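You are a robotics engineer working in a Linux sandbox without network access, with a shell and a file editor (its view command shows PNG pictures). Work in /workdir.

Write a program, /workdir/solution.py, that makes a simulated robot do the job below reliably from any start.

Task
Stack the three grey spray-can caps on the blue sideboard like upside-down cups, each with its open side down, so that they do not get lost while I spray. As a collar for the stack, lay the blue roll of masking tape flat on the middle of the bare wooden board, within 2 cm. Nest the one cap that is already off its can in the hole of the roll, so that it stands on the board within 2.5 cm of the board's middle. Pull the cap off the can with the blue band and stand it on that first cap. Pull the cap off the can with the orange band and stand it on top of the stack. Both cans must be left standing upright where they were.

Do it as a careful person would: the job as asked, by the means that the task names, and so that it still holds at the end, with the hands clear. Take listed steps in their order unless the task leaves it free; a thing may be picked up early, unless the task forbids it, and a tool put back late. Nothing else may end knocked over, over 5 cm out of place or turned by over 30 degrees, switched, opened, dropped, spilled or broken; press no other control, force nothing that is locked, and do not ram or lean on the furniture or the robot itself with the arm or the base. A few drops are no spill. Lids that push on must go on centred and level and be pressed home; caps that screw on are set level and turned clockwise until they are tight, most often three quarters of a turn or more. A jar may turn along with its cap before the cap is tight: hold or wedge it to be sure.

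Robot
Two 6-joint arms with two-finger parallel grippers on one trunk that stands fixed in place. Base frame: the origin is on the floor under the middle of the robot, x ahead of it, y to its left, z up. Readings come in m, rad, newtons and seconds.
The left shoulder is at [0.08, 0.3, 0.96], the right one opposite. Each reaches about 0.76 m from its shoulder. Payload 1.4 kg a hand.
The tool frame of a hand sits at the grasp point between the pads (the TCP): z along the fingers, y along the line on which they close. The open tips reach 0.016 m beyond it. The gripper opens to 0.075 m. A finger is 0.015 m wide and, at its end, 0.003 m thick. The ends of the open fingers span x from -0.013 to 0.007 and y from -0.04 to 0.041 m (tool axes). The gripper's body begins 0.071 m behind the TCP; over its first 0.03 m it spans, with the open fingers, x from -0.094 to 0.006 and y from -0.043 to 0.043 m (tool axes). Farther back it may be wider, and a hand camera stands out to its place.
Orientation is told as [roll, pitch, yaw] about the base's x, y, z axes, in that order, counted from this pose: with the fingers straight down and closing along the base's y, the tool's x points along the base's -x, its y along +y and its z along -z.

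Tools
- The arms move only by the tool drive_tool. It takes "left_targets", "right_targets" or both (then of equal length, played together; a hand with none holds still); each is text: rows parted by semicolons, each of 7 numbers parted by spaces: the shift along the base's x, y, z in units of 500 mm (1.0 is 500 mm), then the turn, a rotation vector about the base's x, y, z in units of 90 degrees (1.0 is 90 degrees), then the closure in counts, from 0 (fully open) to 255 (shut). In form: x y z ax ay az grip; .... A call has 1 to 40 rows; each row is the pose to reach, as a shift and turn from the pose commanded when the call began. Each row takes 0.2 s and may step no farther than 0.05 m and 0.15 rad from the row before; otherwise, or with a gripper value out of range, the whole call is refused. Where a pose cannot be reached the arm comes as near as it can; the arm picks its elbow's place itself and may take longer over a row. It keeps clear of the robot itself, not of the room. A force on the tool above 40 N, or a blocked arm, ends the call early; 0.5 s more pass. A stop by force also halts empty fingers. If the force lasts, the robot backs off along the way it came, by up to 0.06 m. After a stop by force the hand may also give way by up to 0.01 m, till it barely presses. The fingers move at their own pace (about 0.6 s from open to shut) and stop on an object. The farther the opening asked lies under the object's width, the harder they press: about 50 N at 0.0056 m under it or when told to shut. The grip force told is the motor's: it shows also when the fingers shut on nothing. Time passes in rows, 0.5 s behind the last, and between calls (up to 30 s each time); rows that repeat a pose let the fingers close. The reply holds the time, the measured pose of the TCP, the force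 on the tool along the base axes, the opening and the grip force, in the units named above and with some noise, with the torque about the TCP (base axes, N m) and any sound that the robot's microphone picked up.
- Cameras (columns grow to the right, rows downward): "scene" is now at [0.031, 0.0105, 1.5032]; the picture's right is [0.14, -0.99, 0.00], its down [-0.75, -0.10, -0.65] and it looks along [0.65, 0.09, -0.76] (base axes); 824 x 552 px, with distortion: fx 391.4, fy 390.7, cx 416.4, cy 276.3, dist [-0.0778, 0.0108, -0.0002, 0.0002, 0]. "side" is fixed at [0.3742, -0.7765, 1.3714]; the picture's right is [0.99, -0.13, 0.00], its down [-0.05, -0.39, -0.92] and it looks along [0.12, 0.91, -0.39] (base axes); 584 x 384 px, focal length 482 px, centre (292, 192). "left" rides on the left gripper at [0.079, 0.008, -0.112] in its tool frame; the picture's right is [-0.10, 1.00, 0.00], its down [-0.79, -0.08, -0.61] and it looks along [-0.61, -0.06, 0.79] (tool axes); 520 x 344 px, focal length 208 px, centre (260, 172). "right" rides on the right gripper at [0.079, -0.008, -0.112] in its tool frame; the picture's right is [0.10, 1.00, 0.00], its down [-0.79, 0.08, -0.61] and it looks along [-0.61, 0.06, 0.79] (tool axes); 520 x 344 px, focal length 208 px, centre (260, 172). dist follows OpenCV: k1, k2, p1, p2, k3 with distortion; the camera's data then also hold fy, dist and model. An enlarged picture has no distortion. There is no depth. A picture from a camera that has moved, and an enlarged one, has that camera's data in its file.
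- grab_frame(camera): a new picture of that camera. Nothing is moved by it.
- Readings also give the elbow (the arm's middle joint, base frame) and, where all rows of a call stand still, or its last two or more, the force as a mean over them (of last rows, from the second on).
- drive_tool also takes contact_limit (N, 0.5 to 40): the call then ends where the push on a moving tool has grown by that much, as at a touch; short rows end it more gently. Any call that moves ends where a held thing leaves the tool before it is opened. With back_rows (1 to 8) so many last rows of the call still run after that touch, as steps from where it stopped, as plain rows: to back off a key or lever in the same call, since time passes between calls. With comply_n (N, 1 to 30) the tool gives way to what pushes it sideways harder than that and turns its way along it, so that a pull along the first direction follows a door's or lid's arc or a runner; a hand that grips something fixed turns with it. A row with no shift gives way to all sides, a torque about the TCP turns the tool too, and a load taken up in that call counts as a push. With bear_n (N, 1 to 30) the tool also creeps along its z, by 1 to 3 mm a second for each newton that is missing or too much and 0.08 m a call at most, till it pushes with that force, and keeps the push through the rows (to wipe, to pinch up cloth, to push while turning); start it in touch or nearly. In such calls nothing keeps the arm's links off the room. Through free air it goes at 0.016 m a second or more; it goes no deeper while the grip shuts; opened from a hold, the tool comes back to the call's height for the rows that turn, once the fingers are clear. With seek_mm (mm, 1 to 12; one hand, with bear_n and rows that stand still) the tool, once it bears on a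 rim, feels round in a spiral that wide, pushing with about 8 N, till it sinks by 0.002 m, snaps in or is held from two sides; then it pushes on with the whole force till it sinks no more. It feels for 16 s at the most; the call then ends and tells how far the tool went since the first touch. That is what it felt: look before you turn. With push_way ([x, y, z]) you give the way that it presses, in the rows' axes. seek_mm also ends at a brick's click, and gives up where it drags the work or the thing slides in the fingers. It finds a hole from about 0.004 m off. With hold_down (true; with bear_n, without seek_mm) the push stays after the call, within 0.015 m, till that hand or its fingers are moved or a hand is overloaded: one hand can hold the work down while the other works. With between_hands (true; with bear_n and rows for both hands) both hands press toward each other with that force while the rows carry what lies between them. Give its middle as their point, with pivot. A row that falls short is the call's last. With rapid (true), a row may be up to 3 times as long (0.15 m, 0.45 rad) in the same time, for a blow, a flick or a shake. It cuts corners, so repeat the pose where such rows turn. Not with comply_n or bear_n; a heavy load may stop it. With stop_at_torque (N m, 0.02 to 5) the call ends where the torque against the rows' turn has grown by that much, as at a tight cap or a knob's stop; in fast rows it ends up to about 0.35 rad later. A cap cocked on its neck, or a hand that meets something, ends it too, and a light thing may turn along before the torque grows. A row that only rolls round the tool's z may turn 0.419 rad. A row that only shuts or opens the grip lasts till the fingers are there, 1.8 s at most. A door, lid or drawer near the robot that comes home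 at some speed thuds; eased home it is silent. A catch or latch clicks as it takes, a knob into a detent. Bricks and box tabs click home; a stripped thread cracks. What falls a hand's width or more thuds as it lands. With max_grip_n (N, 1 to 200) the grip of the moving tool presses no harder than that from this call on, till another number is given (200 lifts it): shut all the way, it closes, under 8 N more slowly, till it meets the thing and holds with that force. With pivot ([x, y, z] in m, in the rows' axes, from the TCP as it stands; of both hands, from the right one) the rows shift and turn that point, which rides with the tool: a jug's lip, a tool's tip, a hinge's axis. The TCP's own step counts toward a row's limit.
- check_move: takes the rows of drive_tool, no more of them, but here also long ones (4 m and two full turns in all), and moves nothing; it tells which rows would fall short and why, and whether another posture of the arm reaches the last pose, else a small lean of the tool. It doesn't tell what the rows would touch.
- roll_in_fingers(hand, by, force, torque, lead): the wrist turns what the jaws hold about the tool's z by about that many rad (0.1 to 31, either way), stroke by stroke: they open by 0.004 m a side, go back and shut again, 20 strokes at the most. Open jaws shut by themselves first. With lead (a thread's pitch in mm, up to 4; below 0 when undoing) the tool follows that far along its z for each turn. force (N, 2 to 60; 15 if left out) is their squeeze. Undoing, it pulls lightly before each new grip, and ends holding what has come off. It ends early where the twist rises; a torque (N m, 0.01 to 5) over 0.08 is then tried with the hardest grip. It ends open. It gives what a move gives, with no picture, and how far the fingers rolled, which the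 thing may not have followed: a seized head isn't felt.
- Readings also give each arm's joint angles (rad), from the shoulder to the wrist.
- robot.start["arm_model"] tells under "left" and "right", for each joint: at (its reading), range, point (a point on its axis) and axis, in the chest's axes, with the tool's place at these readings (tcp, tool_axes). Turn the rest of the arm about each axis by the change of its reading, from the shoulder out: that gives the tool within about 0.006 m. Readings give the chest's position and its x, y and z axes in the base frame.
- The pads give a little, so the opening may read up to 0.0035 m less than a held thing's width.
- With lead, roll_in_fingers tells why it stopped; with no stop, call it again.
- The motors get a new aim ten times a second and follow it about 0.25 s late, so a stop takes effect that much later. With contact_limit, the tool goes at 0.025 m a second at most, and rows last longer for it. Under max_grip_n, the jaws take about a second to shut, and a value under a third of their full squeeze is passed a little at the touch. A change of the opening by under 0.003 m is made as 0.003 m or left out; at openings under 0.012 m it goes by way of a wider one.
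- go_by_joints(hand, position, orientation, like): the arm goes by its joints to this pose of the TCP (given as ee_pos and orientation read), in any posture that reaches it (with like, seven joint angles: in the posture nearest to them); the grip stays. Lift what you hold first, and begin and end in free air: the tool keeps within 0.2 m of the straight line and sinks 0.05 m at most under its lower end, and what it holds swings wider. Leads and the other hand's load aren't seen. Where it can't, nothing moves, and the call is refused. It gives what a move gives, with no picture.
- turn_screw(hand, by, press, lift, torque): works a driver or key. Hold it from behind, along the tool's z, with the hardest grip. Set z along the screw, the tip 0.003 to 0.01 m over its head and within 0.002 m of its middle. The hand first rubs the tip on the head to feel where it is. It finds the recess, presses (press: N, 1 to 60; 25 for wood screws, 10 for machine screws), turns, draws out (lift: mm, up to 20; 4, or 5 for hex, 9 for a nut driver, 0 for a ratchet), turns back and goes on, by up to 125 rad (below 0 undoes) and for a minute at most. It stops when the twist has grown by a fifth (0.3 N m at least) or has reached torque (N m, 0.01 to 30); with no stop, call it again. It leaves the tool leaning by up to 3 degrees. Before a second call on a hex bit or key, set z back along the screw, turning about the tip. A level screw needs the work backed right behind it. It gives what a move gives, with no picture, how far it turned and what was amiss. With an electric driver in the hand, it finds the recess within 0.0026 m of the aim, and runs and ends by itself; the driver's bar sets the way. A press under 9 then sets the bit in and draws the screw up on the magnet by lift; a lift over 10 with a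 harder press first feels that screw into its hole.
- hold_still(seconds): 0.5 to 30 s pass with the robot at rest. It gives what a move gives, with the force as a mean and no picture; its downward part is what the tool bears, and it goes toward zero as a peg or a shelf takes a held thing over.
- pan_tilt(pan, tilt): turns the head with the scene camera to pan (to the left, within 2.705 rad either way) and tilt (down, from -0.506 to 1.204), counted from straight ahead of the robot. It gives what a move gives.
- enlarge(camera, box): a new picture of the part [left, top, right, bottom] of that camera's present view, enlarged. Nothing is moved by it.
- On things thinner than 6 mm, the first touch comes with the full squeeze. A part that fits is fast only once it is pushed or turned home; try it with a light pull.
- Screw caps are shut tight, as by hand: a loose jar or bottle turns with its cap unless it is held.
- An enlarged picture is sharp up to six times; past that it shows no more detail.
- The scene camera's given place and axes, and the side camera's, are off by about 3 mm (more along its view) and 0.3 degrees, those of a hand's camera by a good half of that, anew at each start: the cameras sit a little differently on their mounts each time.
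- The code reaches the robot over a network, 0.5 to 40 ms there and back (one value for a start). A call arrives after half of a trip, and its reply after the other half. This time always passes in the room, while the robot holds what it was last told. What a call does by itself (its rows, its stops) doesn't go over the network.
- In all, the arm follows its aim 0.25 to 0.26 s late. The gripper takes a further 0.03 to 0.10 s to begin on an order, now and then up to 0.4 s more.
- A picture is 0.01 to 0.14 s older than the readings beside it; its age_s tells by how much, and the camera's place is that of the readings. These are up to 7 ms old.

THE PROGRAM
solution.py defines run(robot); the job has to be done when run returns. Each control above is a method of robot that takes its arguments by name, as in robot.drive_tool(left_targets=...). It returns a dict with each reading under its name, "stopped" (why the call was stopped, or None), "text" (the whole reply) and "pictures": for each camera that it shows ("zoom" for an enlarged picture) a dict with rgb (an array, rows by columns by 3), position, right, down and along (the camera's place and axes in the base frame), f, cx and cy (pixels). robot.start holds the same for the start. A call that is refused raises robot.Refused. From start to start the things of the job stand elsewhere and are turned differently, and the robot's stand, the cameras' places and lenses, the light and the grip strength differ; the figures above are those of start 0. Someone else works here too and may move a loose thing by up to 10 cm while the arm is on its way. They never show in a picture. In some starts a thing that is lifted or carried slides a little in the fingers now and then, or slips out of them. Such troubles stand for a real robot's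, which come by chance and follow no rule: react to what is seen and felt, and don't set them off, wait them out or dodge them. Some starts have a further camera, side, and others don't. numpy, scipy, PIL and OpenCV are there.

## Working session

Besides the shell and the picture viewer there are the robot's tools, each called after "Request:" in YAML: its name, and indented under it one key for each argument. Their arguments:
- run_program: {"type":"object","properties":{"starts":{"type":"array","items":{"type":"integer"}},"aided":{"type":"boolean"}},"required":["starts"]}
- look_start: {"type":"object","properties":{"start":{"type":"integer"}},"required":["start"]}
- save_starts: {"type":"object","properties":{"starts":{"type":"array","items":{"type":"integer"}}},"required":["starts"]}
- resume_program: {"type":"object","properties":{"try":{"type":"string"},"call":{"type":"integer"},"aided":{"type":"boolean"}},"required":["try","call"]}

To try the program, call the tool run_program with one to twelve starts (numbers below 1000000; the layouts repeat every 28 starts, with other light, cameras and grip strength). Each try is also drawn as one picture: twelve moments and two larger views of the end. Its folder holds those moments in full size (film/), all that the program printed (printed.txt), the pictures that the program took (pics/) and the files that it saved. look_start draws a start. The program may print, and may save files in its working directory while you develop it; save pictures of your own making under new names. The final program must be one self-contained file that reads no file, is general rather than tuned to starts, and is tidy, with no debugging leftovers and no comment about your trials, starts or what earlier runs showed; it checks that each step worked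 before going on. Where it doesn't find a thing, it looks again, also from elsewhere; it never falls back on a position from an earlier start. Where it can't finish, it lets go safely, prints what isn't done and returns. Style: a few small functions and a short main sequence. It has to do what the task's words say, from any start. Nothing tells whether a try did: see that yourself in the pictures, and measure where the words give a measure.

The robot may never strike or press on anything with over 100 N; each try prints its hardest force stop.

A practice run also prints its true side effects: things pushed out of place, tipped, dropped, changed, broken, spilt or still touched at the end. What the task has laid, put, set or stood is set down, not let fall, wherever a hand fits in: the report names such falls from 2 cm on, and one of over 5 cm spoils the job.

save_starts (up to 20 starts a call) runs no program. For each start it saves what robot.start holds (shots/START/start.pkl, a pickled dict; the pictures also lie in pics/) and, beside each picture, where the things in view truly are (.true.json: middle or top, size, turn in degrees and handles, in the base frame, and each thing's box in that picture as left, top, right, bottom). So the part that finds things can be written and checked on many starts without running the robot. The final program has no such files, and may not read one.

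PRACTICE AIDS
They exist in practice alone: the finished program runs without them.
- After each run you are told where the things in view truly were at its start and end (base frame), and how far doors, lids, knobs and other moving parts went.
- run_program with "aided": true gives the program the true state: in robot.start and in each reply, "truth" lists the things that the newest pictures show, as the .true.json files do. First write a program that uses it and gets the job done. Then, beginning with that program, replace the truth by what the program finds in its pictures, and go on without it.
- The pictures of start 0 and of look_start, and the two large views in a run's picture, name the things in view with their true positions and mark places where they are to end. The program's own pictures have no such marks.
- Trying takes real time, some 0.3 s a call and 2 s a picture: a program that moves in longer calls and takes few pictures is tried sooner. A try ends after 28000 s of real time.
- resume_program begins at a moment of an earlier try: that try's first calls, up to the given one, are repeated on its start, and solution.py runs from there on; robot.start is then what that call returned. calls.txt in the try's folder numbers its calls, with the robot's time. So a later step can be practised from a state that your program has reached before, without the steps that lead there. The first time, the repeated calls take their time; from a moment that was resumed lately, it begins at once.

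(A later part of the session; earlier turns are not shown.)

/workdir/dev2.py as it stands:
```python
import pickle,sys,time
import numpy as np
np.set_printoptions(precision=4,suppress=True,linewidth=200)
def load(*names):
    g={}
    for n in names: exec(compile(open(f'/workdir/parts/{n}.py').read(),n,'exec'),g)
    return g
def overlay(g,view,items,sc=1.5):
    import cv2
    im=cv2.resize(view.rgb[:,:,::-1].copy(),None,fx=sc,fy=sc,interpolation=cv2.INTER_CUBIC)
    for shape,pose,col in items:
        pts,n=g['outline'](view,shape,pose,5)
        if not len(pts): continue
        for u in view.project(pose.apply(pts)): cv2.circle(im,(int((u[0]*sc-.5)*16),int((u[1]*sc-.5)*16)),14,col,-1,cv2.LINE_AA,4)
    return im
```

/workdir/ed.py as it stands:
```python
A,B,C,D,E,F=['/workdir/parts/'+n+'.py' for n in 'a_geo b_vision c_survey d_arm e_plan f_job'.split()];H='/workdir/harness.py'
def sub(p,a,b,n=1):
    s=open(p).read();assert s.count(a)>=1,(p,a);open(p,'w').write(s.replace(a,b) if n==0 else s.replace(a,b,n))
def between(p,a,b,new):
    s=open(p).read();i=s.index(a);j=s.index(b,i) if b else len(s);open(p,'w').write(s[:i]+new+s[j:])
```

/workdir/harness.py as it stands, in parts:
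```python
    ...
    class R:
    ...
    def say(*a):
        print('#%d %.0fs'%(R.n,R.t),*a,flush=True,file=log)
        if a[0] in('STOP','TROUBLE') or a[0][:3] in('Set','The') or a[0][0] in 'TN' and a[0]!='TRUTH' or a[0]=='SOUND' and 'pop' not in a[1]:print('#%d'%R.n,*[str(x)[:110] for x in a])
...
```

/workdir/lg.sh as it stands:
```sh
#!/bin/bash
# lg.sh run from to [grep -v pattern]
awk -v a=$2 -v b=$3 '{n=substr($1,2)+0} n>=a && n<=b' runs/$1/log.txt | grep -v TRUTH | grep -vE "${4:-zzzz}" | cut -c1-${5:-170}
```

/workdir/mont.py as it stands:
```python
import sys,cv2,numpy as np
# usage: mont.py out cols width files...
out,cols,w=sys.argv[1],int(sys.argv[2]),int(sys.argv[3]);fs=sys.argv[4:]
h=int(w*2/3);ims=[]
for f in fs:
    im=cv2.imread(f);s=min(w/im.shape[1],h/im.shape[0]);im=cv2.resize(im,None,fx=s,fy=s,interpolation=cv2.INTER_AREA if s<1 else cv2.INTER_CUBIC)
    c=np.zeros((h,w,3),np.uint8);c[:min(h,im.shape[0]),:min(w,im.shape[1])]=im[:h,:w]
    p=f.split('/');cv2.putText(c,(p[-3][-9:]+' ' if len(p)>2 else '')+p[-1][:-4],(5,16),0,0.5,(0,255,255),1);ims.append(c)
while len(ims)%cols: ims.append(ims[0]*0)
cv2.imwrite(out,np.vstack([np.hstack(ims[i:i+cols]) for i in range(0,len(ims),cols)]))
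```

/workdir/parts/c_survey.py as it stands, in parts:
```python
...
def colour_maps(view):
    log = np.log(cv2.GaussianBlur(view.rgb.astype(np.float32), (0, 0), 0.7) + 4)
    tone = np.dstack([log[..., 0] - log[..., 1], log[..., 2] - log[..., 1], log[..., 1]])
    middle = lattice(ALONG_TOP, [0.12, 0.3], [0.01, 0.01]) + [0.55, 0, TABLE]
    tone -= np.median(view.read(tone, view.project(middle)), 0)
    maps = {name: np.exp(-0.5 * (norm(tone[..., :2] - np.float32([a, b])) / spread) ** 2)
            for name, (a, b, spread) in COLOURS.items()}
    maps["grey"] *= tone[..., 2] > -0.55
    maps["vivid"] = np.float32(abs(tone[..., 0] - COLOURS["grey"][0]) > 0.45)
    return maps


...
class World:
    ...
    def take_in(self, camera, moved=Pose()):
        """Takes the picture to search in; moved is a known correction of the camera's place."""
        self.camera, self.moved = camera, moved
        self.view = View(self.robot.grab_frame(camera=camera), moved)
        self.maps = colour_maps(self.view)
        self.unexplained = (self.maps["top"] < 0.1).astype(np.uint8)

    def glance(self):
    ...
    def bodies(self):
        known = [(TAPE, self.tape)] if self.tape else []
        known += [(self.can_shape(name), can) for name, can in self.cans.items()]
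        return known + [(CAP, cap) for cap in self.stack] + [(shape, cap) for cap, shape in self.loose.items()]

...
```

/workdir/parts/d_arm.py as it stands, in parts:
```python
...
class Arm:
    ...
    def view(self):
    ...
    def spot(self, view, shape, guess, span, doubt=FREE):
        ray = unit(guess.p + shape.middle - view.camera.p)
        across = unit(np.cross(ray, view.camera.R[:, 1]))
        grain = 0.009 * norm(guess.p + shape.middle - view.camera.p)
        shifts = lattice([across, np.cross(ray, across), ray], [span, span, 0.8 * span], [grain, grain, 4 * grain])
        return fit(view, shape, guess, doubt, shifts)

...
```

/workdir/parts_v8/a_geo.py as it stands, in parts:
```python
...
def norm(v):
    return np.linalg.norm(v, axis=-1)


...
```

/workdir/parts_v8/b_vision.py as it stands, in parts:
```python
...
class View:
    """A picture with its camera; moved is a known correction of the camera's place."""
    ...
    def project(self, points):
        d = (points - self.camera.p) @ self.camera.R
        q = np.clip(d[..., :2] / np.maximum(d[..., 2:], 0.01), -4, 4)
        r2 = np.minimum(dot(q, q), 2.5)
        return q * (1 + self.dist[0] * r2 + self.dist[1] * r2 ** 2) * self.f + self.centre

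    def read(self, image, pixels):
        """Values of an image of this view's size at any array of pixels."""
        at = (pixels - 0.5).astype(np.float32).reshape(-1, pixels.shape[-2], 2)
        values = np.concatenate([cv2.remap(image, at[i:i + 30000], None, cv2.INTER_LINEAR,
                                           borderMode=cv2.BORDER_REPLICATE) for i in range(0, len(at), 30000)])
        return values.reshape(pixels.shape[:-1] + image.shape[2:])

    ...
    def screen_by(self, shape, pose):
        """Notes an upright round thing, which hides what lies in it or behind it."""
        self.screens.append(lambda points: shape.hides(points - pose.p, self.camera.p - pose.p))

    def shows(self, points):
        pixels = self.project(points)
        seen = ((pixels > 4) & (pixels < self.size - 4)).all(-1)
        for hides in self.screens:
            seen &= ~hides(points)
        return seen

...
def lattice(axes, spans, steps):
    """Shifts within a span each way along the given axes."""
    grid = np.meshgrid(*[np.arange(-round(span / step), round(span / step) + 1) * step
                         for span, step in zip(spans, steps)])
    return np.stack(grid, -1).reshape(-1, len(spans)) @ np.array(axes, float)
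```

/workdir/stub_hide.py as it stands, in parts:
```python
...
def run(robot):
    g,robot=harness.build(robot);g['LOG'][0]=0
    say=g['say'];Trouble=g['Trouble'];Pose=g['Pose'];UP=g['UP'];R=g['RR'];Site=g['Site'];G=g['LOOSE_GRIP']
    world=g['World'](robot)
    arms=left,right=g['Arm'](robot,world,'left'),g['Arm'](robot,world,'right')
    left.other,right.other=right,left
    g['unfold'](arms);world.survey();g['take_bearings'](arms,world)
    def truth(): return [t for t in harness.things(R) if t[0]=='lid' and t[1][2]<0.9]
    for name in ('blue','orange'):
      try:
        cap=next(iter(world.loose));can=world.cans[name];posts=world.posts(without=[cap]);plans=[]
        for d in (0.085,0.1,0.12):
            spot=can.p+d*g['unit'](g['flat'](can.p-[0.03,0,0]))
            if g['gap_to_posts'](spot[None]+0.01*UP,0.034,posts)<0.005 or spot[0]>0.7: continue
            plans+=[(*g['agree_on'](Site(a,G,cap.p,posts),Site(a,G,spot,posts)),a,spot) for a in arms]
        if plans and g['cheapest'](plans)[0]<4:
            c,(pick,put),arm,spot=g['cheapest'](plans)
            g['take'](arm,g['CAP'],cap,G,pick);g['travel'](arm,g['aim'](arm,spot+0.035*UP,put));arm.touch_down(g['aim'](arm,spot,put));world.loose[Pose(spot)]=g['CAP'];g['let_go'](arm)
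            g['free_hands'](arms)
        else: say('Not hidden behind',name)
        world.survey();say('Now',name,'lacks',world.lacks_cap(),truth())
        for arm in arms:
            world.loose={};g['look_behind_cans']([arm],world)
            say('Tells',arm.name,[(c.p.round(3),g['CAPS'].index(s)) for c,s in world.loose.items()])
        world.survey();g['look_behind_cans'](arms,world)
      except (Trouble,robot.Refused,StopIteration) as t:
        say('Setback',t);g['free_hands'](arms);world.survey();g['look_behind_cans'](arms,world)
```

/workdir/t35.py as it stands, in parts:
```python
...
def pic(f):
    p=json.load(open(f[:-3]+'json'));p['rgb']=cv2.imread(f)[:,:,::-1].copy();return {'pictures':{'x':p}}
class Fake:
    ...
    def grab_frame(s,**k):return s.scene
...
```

Request:
run_program:
  starts: [0,3,5,8,14,19]
  aided: true

```text
start 0: the program ran to its end; ended at 168 s after 103 calls; force stops 0; side effects: none; picture: runs/061_start0/film.png
truly, at the start (base frame, m): masking tape middle [0.41, 0.242, 0.812], turned -73.0 degrees; bare sample board middle [0.649, -0.065, 0.809], turned -98.0 degrees; lid middle [0.44, -0.03, 0.826], turned 90.0 degrees; spray can middle [0.568, 0.252, 0.889], turned -36.0 degrees; lid middle [0.568, 0.252, 0.973], turned -36.0 degrees; spray can middle [0.551, -0.222, 0.889], turned 77.0 degrees; lid middle [0.551, -0.222, 0.973], turned 77.0 degrees; dial middle [0.45, 0.45, 0.848], turned to 0.0 degrees (shut 0.0, open 355.0); kitchen timer middle [0.45, 0.45, 0.817], turned 90.0 degrees; kitchen scale middle [0.64, 0.4, 0.809], turned 90.0 degrees; hand vacuum middle [0.52, -0.521, 0.876], turned 100.0 degrees; top sideboard drawer middle [0.474, -0.15, 0.63], slid to 0.0 (shut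 0.0, open 0.308)
truly, at the end (base frame, m): masking tape middle [0.41, 0.242, 0.812], turned -73.0 degrees; bare sample board middle [0.649, -0.065, 0.809], turned -98.0 degrees; lid middle [0.44, -0.03, 0.826], turned 90.0 degrees; spray can middle [0.568, 0.252, 0.889], turned -36.0 degrees; lid middle [0.568, 0.252, 0.973], turned -36.0 degrees; spray can middle [0.551, -0.222, 0.889], turned 77.0 degrees; lid middle [0.551, -0.222, 0.973], turned 77.0 degrees; hand vacuum power button middle [0.506, -0.442, 0.952], slid to -0.0 (shut 0.0, open 0.002); dial middle [0.45, 0.45, 0.848], turned to 0.0 degrees (shut 0.0, open 355.0); kitchen timer middle [0.45, 0.45, 0.817], turned 90.0 degrees; hand vacuum middle [0.52, -0.521, 0.876], turned 100.0 degrees; kitchen scale middle [0.64, 0.4, 0.809], turned 90.0 degrees
truly, parts that move: dial turns from 0 (shut) to 355 (open) degrees: 0 at the start, 0 to 0 on the way, 0 at the end; top sideboard drawer slides from 0 (shut) to 308 (open) mm: 0 at the start, 0 to 0 on the way, 0 at the end; hand vacuum power button slides from 0 (shut) to 2 (open) mm: -0 at the start, -0 to -0 on the way, -0 at the end; kitchen scale tare button slides from 0 (shut) to 2 (open) mm: -0 at the start, -0 to -0 on the way, -0 at the end
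#37 Not hidden behind blue
#45 Now blue lacks False [('lid', [0.44, -0.03, 0.826], 0)]
#51 Tells left [(array([ 0.44 , -0.048,  0.8  ]), 0)]
#60 Tells right []
#70 Not hidden behind orange
#78 Now orange lacks False [('lid', [0.44, -0.03, 0.826], 0)]
#84 Tells left [(array([ 0.439, -0.05 ,  0.8  ]), 0)]
#93 Tells right []

start 3: the program ran to its end; ended at 420 s after 183 calls; force stops 0; side effects: none; picture: runs/061_start3/film.png
truly, at the start (base frame, m): masking tape middle [0.446, 0.001, 0.812], turned -87.0 degrees; bare sample board middle [0.645, 0.033, 0.809], turned 106.0 degrees; lid middle [0.46, -0.126, 0.826], turned 90.0 degrees; spray can middle [0.449, 0.131, 0.889], turned 142.0 degrees; lid middle [0.449, 0.131, 0.973], turned 142.0 degrees; spray can middle [0.511, -0.205, 0.889], turned 91.0 degrees; lid middle [0.511, -0.205, 0.973], turned 91.0 degrees; dial middle [0.47, 0.354, 0.848], turned to 0.0 degrees (shut 0.0, open 355.0); kitchen timer middle [0.47, 0.354, 0.817], turned 90.0 degrees; hand vacuum power button middle [0.556, -0.442, 0.952], slid to -0.0 (shut 0.0, open 0.002); hand vacuum middle [0.57, -0.521, 0.876], turned 100.0 degrees; kitchen scale middle [0.66, 0.304, 0.809], turned 90.0 degrees; top sideboard drawer middle [0.524, -0.15, 0.63], slid to 0.0 (shut 0.0, open 0.308); kitchen scale tare button middle [0.746, 0.359, 0.819], slid to -0.0 (shut 0.0, open 0.002)
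truly, at the end (base frame, m): masking tape middle [0.446, 0.001, 0.812], turned -87.0 degrees; bare sample board middle [0.645, 0.033, 0.809], turned 106.0 degrees; lid middle [0.556, 0.172, 0.826], turned 87.0 degrees; spray can middle [0.449, 0.131, 0.889], turned 142.0 degrees; lid middle [0.449, 0.131, 0.973], turned 142.0 degrees; spray can middle [0.511, -0.205, 0.889], turned 91.0 degrees; lid middle [0.511, -0.205, 0.973], turned 91.0 degrees; hand vacuum power button middle [0.556, -0.442, 0.952], slid to -0.0 (shut 0.0, open 0.002); dial middle [0.47, 0.354, 0.848], turned to 0.0 degrees (shut 0.0, open 355.0); kitchen timer middle [0.47, 0.354, 0.817], turned 90.0 degrees; hand vacuum middle [0.57, -0.521, 0.876], turned 100.0 degrees
truly, parts that move: dial turns from 0 (shut) to 355 (open) degrees: 0 at the start, 0 to 0 on the way, 0 at the end; hand vacuum power button slides from 0 (shut) to 2 (open) mm: -0 at the start, -0 to -0 on the way, -0 at the end; top sideboard drawer slides from 0 (shut) to 308 (open) mm: 0 at the start, 0 to 0 on the way, 0 at the end; kitchen scale tare button slides from 0 (shut) to 2 (open) mm: -0 at the start, -0 to -0 on the way, -0 at the end; middle sideboard drawer slides from 0 (shut) to 308 (open) mm: 0 at the start, 0 to 0 on the way, 0 at the end
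#111 Now blue lacks True [('lid', [0.556, 0.172, 0.826], 0)]
#120 Tells left []
#129 Tells right []
#156 Setback

start 5: the program ran to its end; ended at 415 s after 179 calls; force stops 0; side effects: none; picture: runs/061_start5/film.png
truly, at the start (base frame, m): masking tape middle [0.445, 0.148, 0.812], turned 115.0 degrees; bare sample board middle [0.731, -0.073, 0.809], turned 101.0 degrees; lid middle [0.503, -0.03, 0.826], turned 90.0 degrees; spray can middle [0.472, 0.29, 0.889], turned 139.0 degrees; lid middle [0.472, 0.29, 0.973], turned 139.0 degrees; spray can middle [0.527, -0.163, 0.889], turned -160.0 degrees; lid middle [0.527, -0.163, 0.973], turned -160.0 degrees; hand vacuum middle [0.57, -0.521, 0.876], turned 100.0 degrees; dial middle [0.513, 0.45, 0.848], turned to 0.0 degrees (shut 0.0, open 355.0); top sideboard drawer middle [0.524, -0.15, 0.63], slid to 0.0 (shut 0.0, open 0.308); kitchen scale middle [0.703, 0.4, 0.809], turned 90.0 degrees
truly, at the end (base frame, m): masking tape middle [0.445, 0.148, 0.812], turned 115.0 degrees; bare sample board middle [0.731, -0.073, 0.809], turned 101.0 degrees; lid middle [0.567, 0.358, 0.836], turned 85.0 degrees; spray can middle [0.472, 0.29, 0.889], turned 139.0 degrees; lid middle [0.472, 0.29, 0.973], turned 139.0 degrees; spray can middle [0.527, -0.163, 0.889], turned -160.0 degrees; lid middle [0.527, -0.163, 0.973], turned -160.0 degrees; hand vacuum power button middle [0.556, -0.442, 0.952], slid to -0.0 (shut 0.0, open 0.002); dial middle [0.513, 0.45, 0.848], turned to 0.0 degrees (shut 0.0, open 355.0); kitchen timer middle [0.513, 0.45, 0.817], turned 90.0 degrees; hand vacuum middle [0.57, -0.521, 0.876], turned 100.0 degrees
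truly, parts that move: dial turns from 0 (shut) to 355 (open) degrees: 0 at the start, 0 to 0 on the way, 0 at the end; top sideboard drawer slides from 0 (shut) to 308 (open) mm: 0 at the start, 0 to 0 on the way, 0 at the end; hand vacuum power button slides from 0 (shut) to 2 (open) mm: -0 at the start, -0 to -0 on the way, -0 at the end; kitchen scale tare button slides from 0 (shut) to 2 (open) mm: -0 at the start, -0 to -0 on the way, -0 at the end
#107 Now blue lacks True [('lid', [0.567, 0.358, 0.836], 21)]
#116 Tells left []
#125 Tells right []
#152 Setback

start 8: the program ran to its end; ended at 402 s after 166 calls; force stops 0; side effects: none; picture: runs/061_start8/film.png
truly, at the start (base frame, m): masking tape middle [0.446, 0.061, 0.812], turned 180.0 degrees; bare sample board middle [0.683, 0.104, 0.809], turned 57.0 degrees; lid middle [0.46, -0.097, 0.826], turned 90.0 degrees; spray can middle [0.411, 0.205, 0.889], turned 178.0 degrees; lid middle [0.411, 0.205, 0.973], turned 178.0 degrees; spray can middle [0.483, -0.228, 0.889], turned 30.0 degrees; lid middle [0.483, -0.228, 0.973], turned 30.0 degrees; dial middle [0.47, 0.383, 0.848], turned to 0.0 degrees (shut 0.0, open 355.0); kitchen timer middle [0.47, 0.383, 0.817], turned 90.0 degrees; kitchen scale middle [0.66, 0.333, 0.809], turned 90.0 degrees; kitchen scale tare button middle [0.746, 0.388, 0.819], slid to -0.0 (shut 0.0, open 0.002); hand vacuum middle [0.57, -0.521, 0.876], turned 100.0 degrees; top sideboard drawer middle [0.524, -0.15, 0.63], slid to 0.0 (shut 0.0, open 0.308)
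truly, at the end (base frame, m): masking tape middle [0.446, 0.061, 0.812], turned 180.0 degrees; bare sample board middle [0.683, 0.104, 0.809], turned 57.0 degrees; lid middle [0.519, 0.259, 0.826], turned 90.0 degrees; spray can middle [0.411, 0.205, 0.889], turned 178.0 degrees; lid middle [0.411, 0.205, 0.973], turned 178.0 degrees; spray can middle [0.483, -0.228, 0.889], turned 30.0 degrees; lid middle [0.483, -0.228, 0.973], turned 30.0 degrees; hand vacuum power button middle [0.556, -0.442, 0.952], slid to -0.0 (shut 0.0, open 0.002); dial middle [0.47, 0.383, 0.848], turned to 0.0 degrees (shut 0.0, open 355.0); kitchen timer middle [0.47, 0.383, 0.817], turned 90.0 degrees; hand vacuum middle [0.57, -0.521, 0.876], turned 100.0 degrees
truly, parts that move: dial turns from 0 (shut) to 355 (open) degrees: 0 at the start, 0 to 0 on the way, 0 at the end; kitchen scale tare button slides from 0 (shut) to 2 (open) mm: -0 at the start, -0 to -0 on the way, -0 at the end; top sideboard drawer slides from 0 (shut) to 308 (open) mm: 0 at the start, 0 to 0 on the way, 0 at the end; hand vacuum power button slides from 0 (shut) to 2 (open) mm: -0 at the start, -0 to -0 on the way, -0 at the end; left sideboard door turns from 0 (shut) to 108 (open) degrees: 0 at the start, 0 to 0 on the way, 0 at the end
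#94 Now blue lacks True [('lid', [0.519, 0.259, 0.826], 0)]
#103 Tells left []
#112 Tells right []
#139 Setback

start 14: the program ran to its end; ended at 412 s after 162 calls; force stops 0; side effects: none; picture: runs/061_start14/film.png
truly, at the start (base frame, m): masking tape middle [0.45, 0.189, 0.812], turned -93.0 degrees; bare sample board middle [0.646, 0.048, 0.809], turned -88.0 degrees; lid middle [0.46, 0.046, 0.826], turned 90.0 degrees; spray can middle [0.511, 0.325, 0.889], turned -45.0 degrees; lid middle [0.511, 0.325, 0.973], turned -45.0 degrees; spray can middle [0.498, -0.071, 0.889], turned 170.0 degrees; lid middle [0.498, -0.071, 0.973], turned 170.0 degrees; hand vacuum power button middle [0.556, -0.392, 0.952], slid to -0.0 (shut 0.0, open 0.002); hand vacuum middle [0.57, -0.471, 0.876], turned 100.0 degrees; dial middle [0.47, 0.526, 0.848], turned to 0.0 degrees (shut 0.0, open 355.0); kitchen timer middle [0.47, 0.526, 0.817], turned 90.0 degrees; top sideboard drawer middle [0.524, -0.1, 0.63], slid to 0.0 (shut 0.0, open 0.308); kitchen scale middle [0.66, 0.476, 0.809], turned 90.0 degrees
truly, at the end (base frame, m): masking tape middle [0.45, 0.189, 0.812], turned -93.0 degrees; bare sample board middle [0.646, 0.048, 0.809], turned -88.0 degrees; lid middle [0.623, 0.37, 0.837], turned 94.0 degrees; spray can middle [0.511, 0.325, 0.889], turned -45.0 degrees; lid middle [0.511, 0.325, 0.973], turned -45.0 degrees; spray can middle [0.498, -0.071, 0.889], turned 170.0 degrees; lid middle [0.498, -0.071, 0.973], turned 170.0 degrees; hand vacuum power button middle [0.556, -0.392, 0.952], slid to -0.0 (shut 0.0, open 0.002); dial middle [0.47, 0.526, 0.848], turned to 0.0 degrees (shut 0.0, open 355.0); kitchen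 timer middle [0.47, 0.526, 0.817], turned 90.0 degrees; hand vacuum middle [0.57, -0.471, 0.876], turned 100.0 degrees; kitchen scale middle [0.66, 0.476, 0.809], turned 90.0 degrees
truly, parts that move: hand vacuum power button slides from 0 (shut) to 2 (open) mm: -0 at the start, -0 to -0 on the way, -0 at the end; dial turns from 0 (shut) to 355 (open) degrees: 0 at the start, 0 to 0 on the way, 0 at the end; top sideboard drawer slides from 0 (shut) to 308 (open) mm: 0 at the start, 0 to 0 on the way, 0 at the end; kitchen scale tare button slides from 0 (shut) to 2 (open) mm: -0 at the start, -0 to -0 on the way, -0 at the end
#91 Now blue lacks True [('lid', [0.623, 0.37, 0.837], 24)]
#100 Tells left []
#109 Tells right []
#136 Setback

start 19: the program ran to its end; ended at 164 s after 103 calls; force stops 0; side effects: none; picture: runs/061_start19/film.png
truly, at the start (base frame, m): masking tape middle [0.449, 0.122, 0.812], turned 170.0 degrees; bare sample board middle [0.675, 0.045, 0.809], turned -3.0 degrees; lid middle [0.46, -0.024, 0.826], turned 90.0 degrees; spray can middle [0.625, 0.198, 0.889], turned 167.0 degrees; lid middle [0.625, 0.198, 0.973], turned 167.0 degrees; spray can middle [0.41, -0.174, 0.889], turned 162.0 degrees; lid middle [0.41, -0.174, 0.973], turned 162.0 degrees; dial middle [0.47, 0.456, 0.848], turned to 0.0 degrees (shut 0.0, open 355.0); hand vacuum power button middle [0.556, -0.342, 0.952], slid to -0.0 (shut 0.0, open 0.002); kitchen timer middle [0.47, 0.456, 0.817], turned 90.0 degrees; hand vacuum middle [0.57, -0.421, 0.876], turned 100.0 degrees; kitchen scale middle [0.66, 0.406, 0.809], turned 90.0 degrees; top sideboard drawer middle [0.524, -0.05, 0.63], slid to 0.0 (shut 0.0, open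 0.308)
truly, at the end (base frame, m): masking tape middle [0.449, 0.122, 0.812], turned 170.0 degrees; bare sample board middle [0.675, 0.045, 0.809], turned -3.0 degrees; lid middle [0.46, -0.024, 0.826], turned 90.0 degrees; spray can middle [0.625, 0.198, 0.889], turned 167.0 degrees; lid middle [0.625, 0.198, 0.973], turned 167.0 degrees; spray can middle [0.41, -0.174, 0.889], turned 162.0 degrees; lid middle [0.41, -0.174, 0.973], turned 162.0 degrees; hand vacuum power button middle [0.556, -0.342, 0.952], slid to -0.0 (shut 0.0, open 0.002); dial middle [0.47, 0.456, 0.848], turned to 0.0 degrees (shut 0.0, open 355.0); kitchen timer middle [0.47, 0.456, 0.817], turned 90.0 degrees; hand vacuum middle [0.57, -0.421, 0.876], turned 100.0 degrees
truly, parts that move: dial turns from 0 (shut) to 355 (open) degrees: 0 at the start, 0 to 0 on the way, 0 at the end; hand vacuum power button slides from 0 (shut) to 2 (open) mm: -0 at the start, -0 to -0 on the way, -0 at the end; top sideboard drawer slides from 0 (shut) to 308 (open) mm: 0 at the start, 0 to 0 on the way, 0 at the end; kitchen scale tare button slides from 0 (shut) to 2 (open) mm: -0 at the start, -0 to -0 on the way, -0 at the end
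#37 Not hidden behind blue
#45 Now blue lacks False [('lid', [0.46, -0.024, 0.826], 0)]
#51 Tells left [(array([ 0.456, -0.019,  0.8  ]), 0)]
#60 Tells right []
#70 Not hidden behind orange
#78 Now orange lacks False [('lid', [0.46, -0.024, 0.826], 0)]
#84 Tells left [(array([ 0.453, -0.02 ,  0.8  ]), 0)]
#93 Tells right []
```

```bash
cd /workdir; ls runs/061_start3/pics | grep png | sed -n 45,70p | tr '\n' ' '; f=""; for s in 3 8 0 19; do f="$f $(ls runs/061_start$s/pics/*_left.png | tail -1) $(ls runs/061_start$s/pics/*_right.png | tail -1)"; done; echo $f; python3 mont.py /tmp/m.png 2 700 $f
```

```text
128_zoom.png 129_zoom.png 133_left.png 134_zoom.png 135_zoom.png 136_zoom.png 138_zoom.png 142_scene.png 144_right.png 145_zoom.png 146_zoom.png 147_zoom.png 149_zoom.png 153_scene.png 155_scene.png 156_zoom.png 157_zoom.png 158_zoom.png 159_zoom.png 160_zoom.png 161_zoom.png 162_zoom.png 163_zoom.png 165_zoom.png 168_left.png 169_zoom.png runs/061_start3/pics/200_left.png runs/061_start3/pics/208_right.png runs/061_start8/pics/182_left.png runs/061_start8/pics/190_right.png runs/061_start0/pics/095_left.png runs/061_start0/pics/101_right.png runs/061_start19/pics/094_left.png runs/061_start19/pics/100_right.png
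```

View /tmp/m.png

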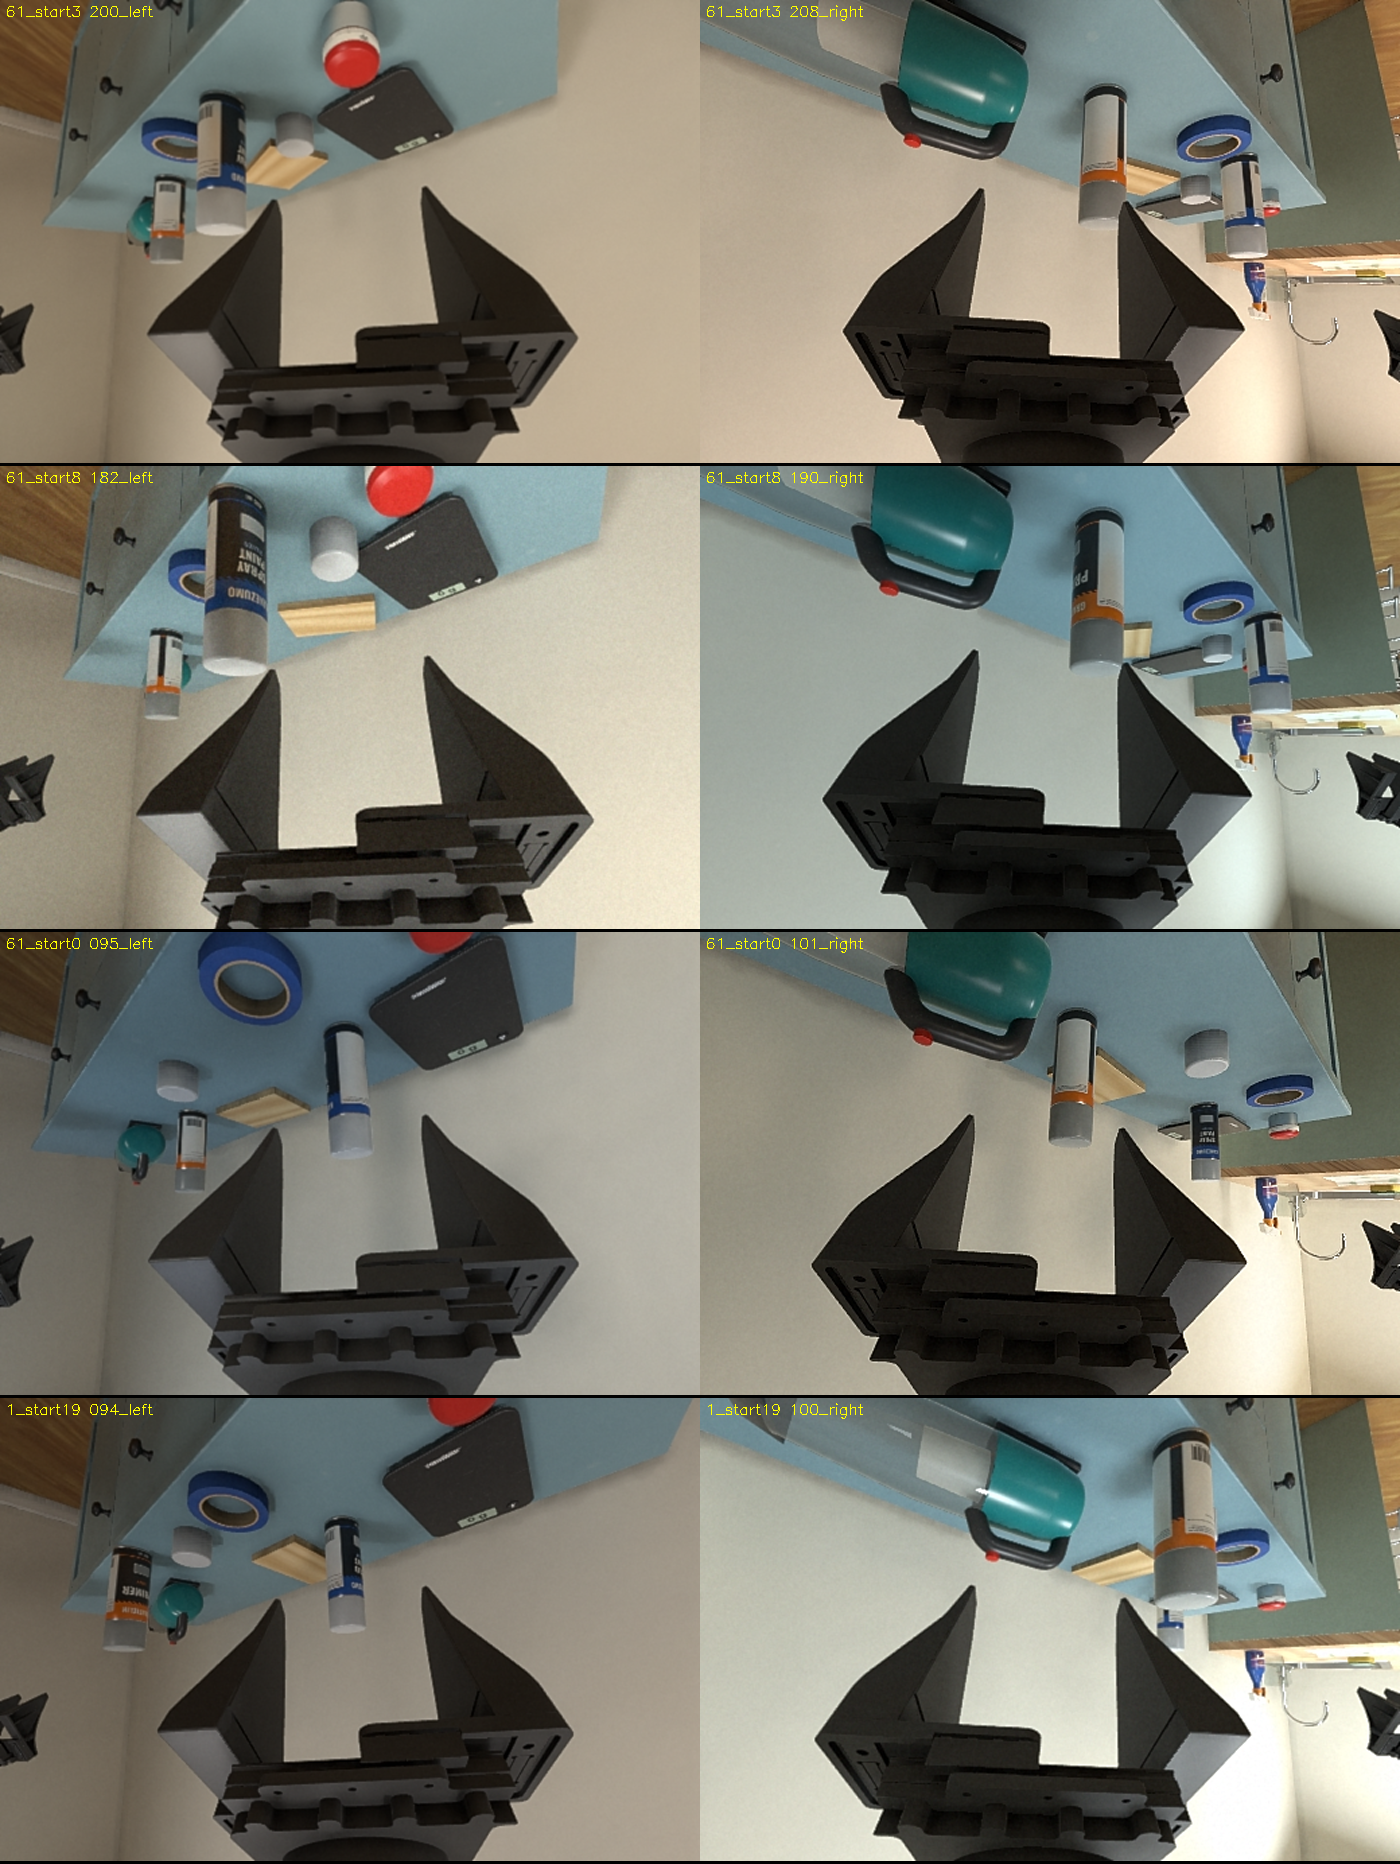

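```bash
cd /workdir; ./lg.sh 061_start8 94 112 'TIP3' 200; ./lg.sh 061_start0 45 60 'TIP3' 200
cat > t46.py <<'EOF'
from t35 import *
out=[]
for f in sys.argv[1:]:
    v=View(pic(f));M=colour_maps(v)
    im=v.rgb[:200,:,::-1].copy();g_=cv2.cvtColor((M['grey'][:200]*255).astype(np.uint8),cv2.COLOR_GRAY2BGR);out.append(np.hstack([im,g_]))
cv2.imwrite('/tmp/m.png',cv2.resize(np.vstack(out),None,fx=1.3,fy=1.3))
EOF
python3 t46.py runs/061_start3/pics/200_left.png runs/061_start8/pics/182_left.png runs/061_start8/pics/190_right.png runs/061_start0/pics/101_right.png runs/061_start19/pics/094_left.png
```

```text
#94 119s   fit CAP scene [0.3026 0.2555 0.8   ] d [2.6 0.5 0. ] tilt 0.0 q 0.06
#94 119s LOST [] True
#94 119s Now blue lacks True [('lid', [0.519, 0.259, 0.826], 0)]
#94 119s > look_behind_cans
#94 119s   route l [0.36 0.4  1.06] [-34.  40.] n 14 cost 0.0 0.4 0.4 cpu 1.3
#97 153s   fit CAP hand [ 0.3167 -0.4101  0.7999] d [11.7  4.9 -0.1] tilt 0.0 q 0.21
#98 153s   fit CAP hand [ 0.3224 -0.5473  0.8001] d [-7.6 -2.3  0.1] tilt 0.0 q 0.12
#99 153s   fit CAP hand [ 0.3085 -0.3271  0.8   ] d [13.5 -2.1  0. ] tilt 0.0 q 0.19
#100 153s   fit CAP hand [ 0.2869 -0.1005  0.8004] d [ -3.1 -15.5   0.4] tilt 0.0 q 0.35
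#100 153s > park left
#100 153s   route l [0.3  0.42 1.08] [27. 60.] n 14 cost 0.4 0.4 0.0 cpu 1.4
#103 178s Tells left []
#103 178s > look_behind_cans
#103 178s   route r [ 0.36 -0.4   1.06] [34. 40.] n 14 cost 0.0 0.3 0.3 cpu 1.4
#106 183s   fit CAP hand [ 0.5699 -0.5212  0.7999] d [-10.1   8.8  -0.1] tilt 0.0 q 0.34
#107 183s   fit CAP hand [ 0.569  -0.5214  0.8004] d [29.   3.6  0.4] tilt 0.0 q 0.35
#108 183s   fit CAP hand [ 0.49 -0.52  0.8 ] d [0. 0. 0.] tilt 0.0 q 0.00
#109 183s   fit CAP hand [ 0.6189 -0.5197  0.7998] d [-1.1  0.3 -0.2] tilt 0.0 q 0.22
#109 183s > park right
#109 183s   route r [ 0.3  -0.42  1.08] [-27.  60.] n 14 cost 0.3 0.3 0.0 cpu 1.2
#112 204s Tells right []
#45 76s   fit CAP scene [ 0.4437 -0.0303  0.7962] d [-1.3 -0.3 -3.8] tilt 0.0 q 0.99
#45 76s SURVEY board [ 0.6498 -0.0648] tape [0.4107 0.2398 0.8   ] stack [] loose [(array([ 0.4414, -0.0301,  0.8   ]), 0, 0)] {'orange': (array([ 0.5511, -0.2198]), True), 'blue': (array([0.5656, 0.2
#45 76s Now blue lacks False [('lid', [0.44, -0.03, 0.826], 0)]
#45 76s > look_behind_cans
#45 76s   route l [0.36 0.4  1.06] [-34.  40.] n 14 cost 0.0 0.5 0.5 cpu 1.8
#48 85s   fit CAP hand [ 0.4389 -0.0445  0.802 ] d [-1.1 -9.5  2. ] tilt 0.0 q 0.99
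#48 85s > park left
#48 85s   route l [0.3  0.42 1.08] [27. 60.] n 13 cost 0.4 0.4 0.0 cpu 1.6
#51 91s Tells left [(array([ 0.44 , -0.048,  0.8  ]), 0)]
#51 91s > look_behind_cans
#51 91s   route r [ 0.36 -0.4   1.06] [34. 40.] n 15 cost 0.0 0.6 0.6 cpu 1.5
#54 96s   fit CAP hand [ 0.5152 -0.5076  0.7999] d [-9.8 -7.6 -0.1] tilt 0.0 q 0.43
#55 96s   fit CAP hand [ 0.42 -0.52  0.8 ] d [0. 0. 0.] tilt 0.0 q 0.00
#56 96s   fit CAP hand [ 0.4219 -0.0527  0.7992] d [-13.1 -17.7  -0.8] tilt 0.0 q 0.50
#57 96s   fit CAP hand [0.7925 0.1325 0.7999] d [ 2.5 -7.5 -0.1] tilt 0.0 q 0.20
#57 96s > park right
#57 96s   route r [ 0.3  -0.42  1.08] [-27.  60.] n 15 cost 0.4 0.4 0.0 cpu 1.3
#60 115s Tells right []
```

View /tmp/m.png

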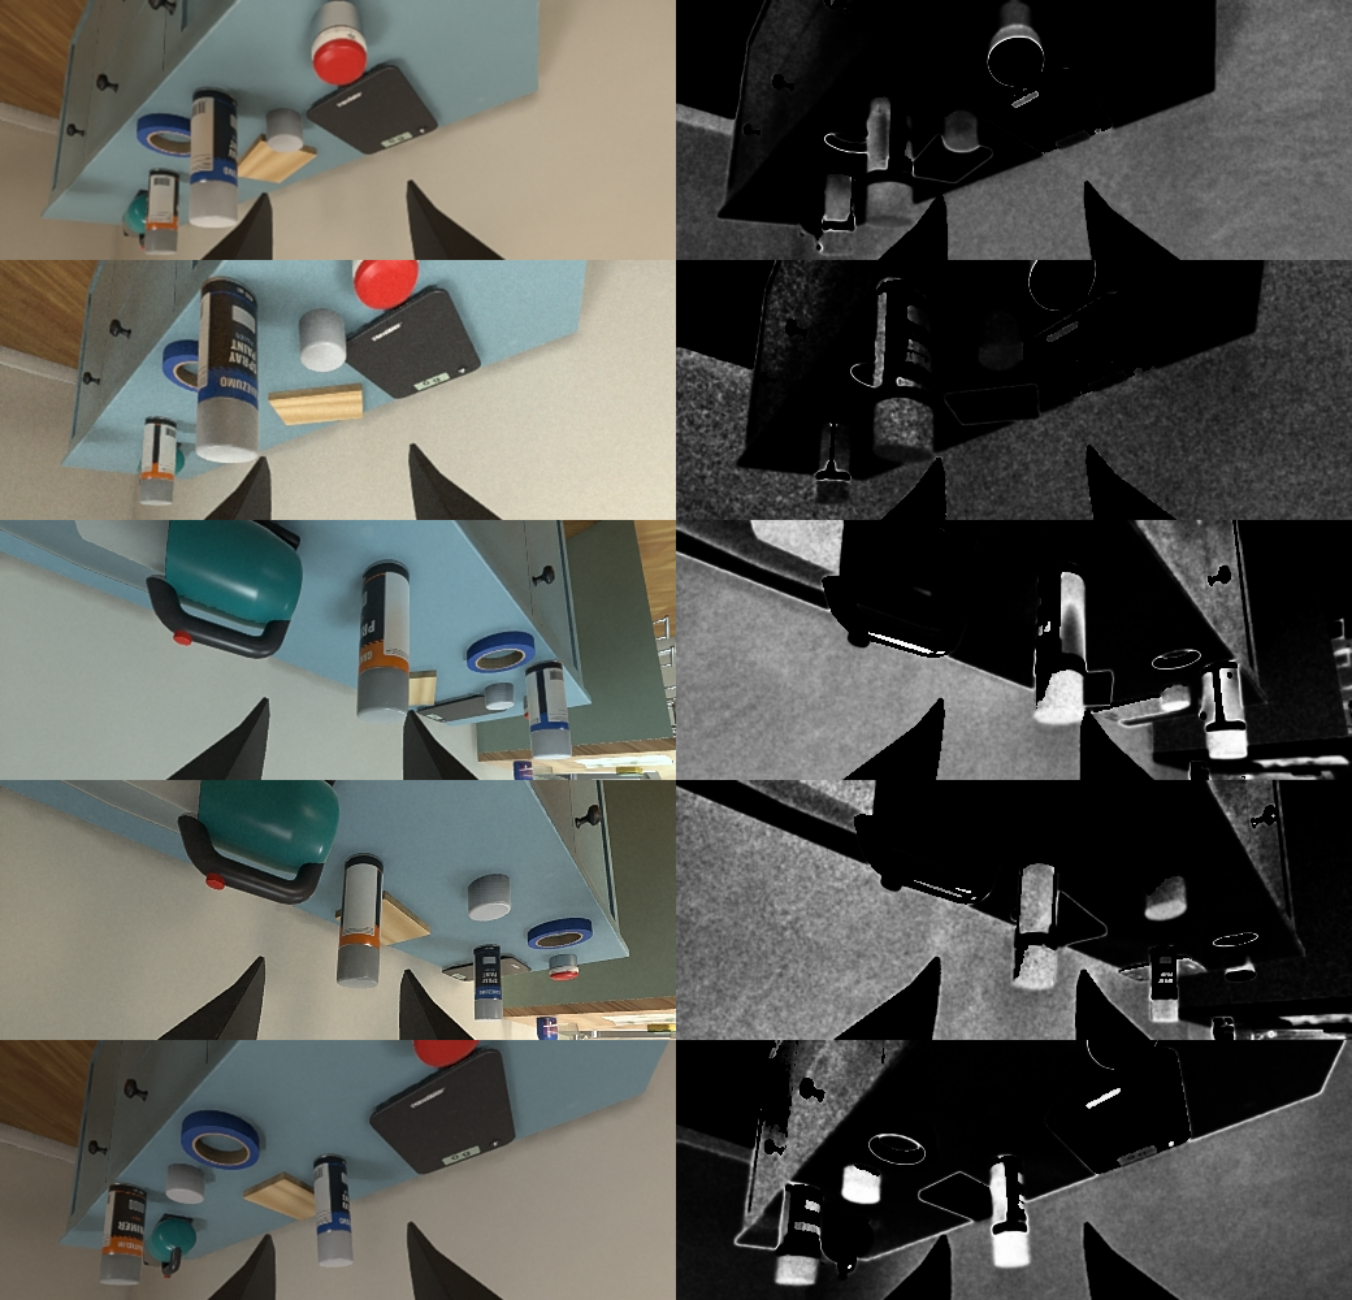

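```bash
cd /workdir; cat > t46.py <<'EOF'
from t35 import *
for f,px,top in [('runs/061_start3/pics/200_left.png',(219,103),(200,50)),('runs/061_start3/pics/208_right.png',(368,142),(340,70)),('runs/061_start8/pics/182_left.png',(248,65),(225,40)),('runs/061_start8/pics/190_right.png',(384,138),(340,70)),('runs/061_start0/pics/101_right.png',(376,94),(340,50)),('runs/061_start0/pics/095_left.png',(132,110),(130,70)),('runs/061_start19/pics/094_left.png',(142,112),(220,60))]:
    v=View(pic(f))
    log = np.log(cv2.GaussianBlur(v.rgb.astype(np.float32), (0, 0), 0.7) + 4)
    tone = np.dstack([log[..., 0] - log[..., 1], log[..., 2] - log[..., 1], log[..., 1]])
    middle = lattice(ALONG_TOP, [0.12, 0.3], [0.01, 0.01]) + [0.55, 0, TABLE]
    m=np.median(v.read(tone, v.project(middle)), 0)
    at=lambda p:tone[p[1]-3:p[1]+4,p[0]-3:p[0]+4].mean((0,1))
    print(f[9:],'cap',at(px)-m,'top',at(top)-m,'ref',m)
EOF
python3 t46.py
```

```text
start3/pics/200_left.png cap [ 0.0683 -0.0225  0.211 ] top [-0.1053  0.0267  0.1658] ref [-0.0371 -0.043   4.6893]
start3/pics/208_right.png cap [ 0.1484 -0.0414 -0.0681] top [-0.0119  0.0063  0.12  ] ref [-0.1202 -0.0066  4.9659]
start8/pics/182_left.png cap [ 0.0376 -0.0061  0.4498] top [-0.1408  0.0284 -0.0462] ref [-0.0501 -0.0197  4.862 ]
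start8/pics/190_right.png cap [ 0.1362 -0.0276  0.044 ] top [-0.0146  0.0066  0.1336] ref [-0.2496  0.0633  4.9483]
start0/pics/101_right.png cap [ 0.1099 -0.0137  0.0472] top [-0.0442  0.0345  0.0257] ref [-0.1447  0.0055  4.8661]
start0/pics/095_left.png cap [ 0.1709 -0.0709  0.0125] top [-0.0235  0.0088 -0.0193] ref [-0.2187  0.0893  4.6023]
start19/pics/094_left.png cap [ 0.1693 -0.0477 -0.0185] top [-0.0202  0.0054  0.0539] ref [-0.1668  0.0335  4.6415]
```

```bash
cd /workdir; python3 - <<'EOF'
from ed import *
sub(C,'''    tone -= np.median(view.read(tone, view.project(middle)), 0)''','''    tone -= np.median(view.read(tone, view.project(middle[view.shows(middle)])), 0)''')
sub(C,'''        self.view = View(self.robot.grab_frame(camera=camera), moved)
''','''        self.view = View(self.robot.grab_frame(camera=camera), moved)
        for shape, pose in self.bodies():
            self.view.screen_by(shape, pose)
''')
s=open('stub_hide.py').read()
s=s.replace("for name in ('blue','orange'):","scale=[np.array(t['centre']) for t in (lambda t:t['things'] if isinstance(t,dict) else t)(R.truth) if t['name'] in('kitchen scale','hand vacuum')]\n    for name in ('orange','blue'):")
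s=s.replace("or spot[0]>0.7: continue","or spot[0]>0.7 or any(np.linalg.norm((spot-c)[:2])<0.15 for c in scale): continue")
s=s.replace("else: say('Not hidden behind',name)","else: say('Not hidden behind',name);continue")
open('stub_hide.py','w').write(s)
EOF
cp stub_hide.py solution.py
```

```text
(no output)
```

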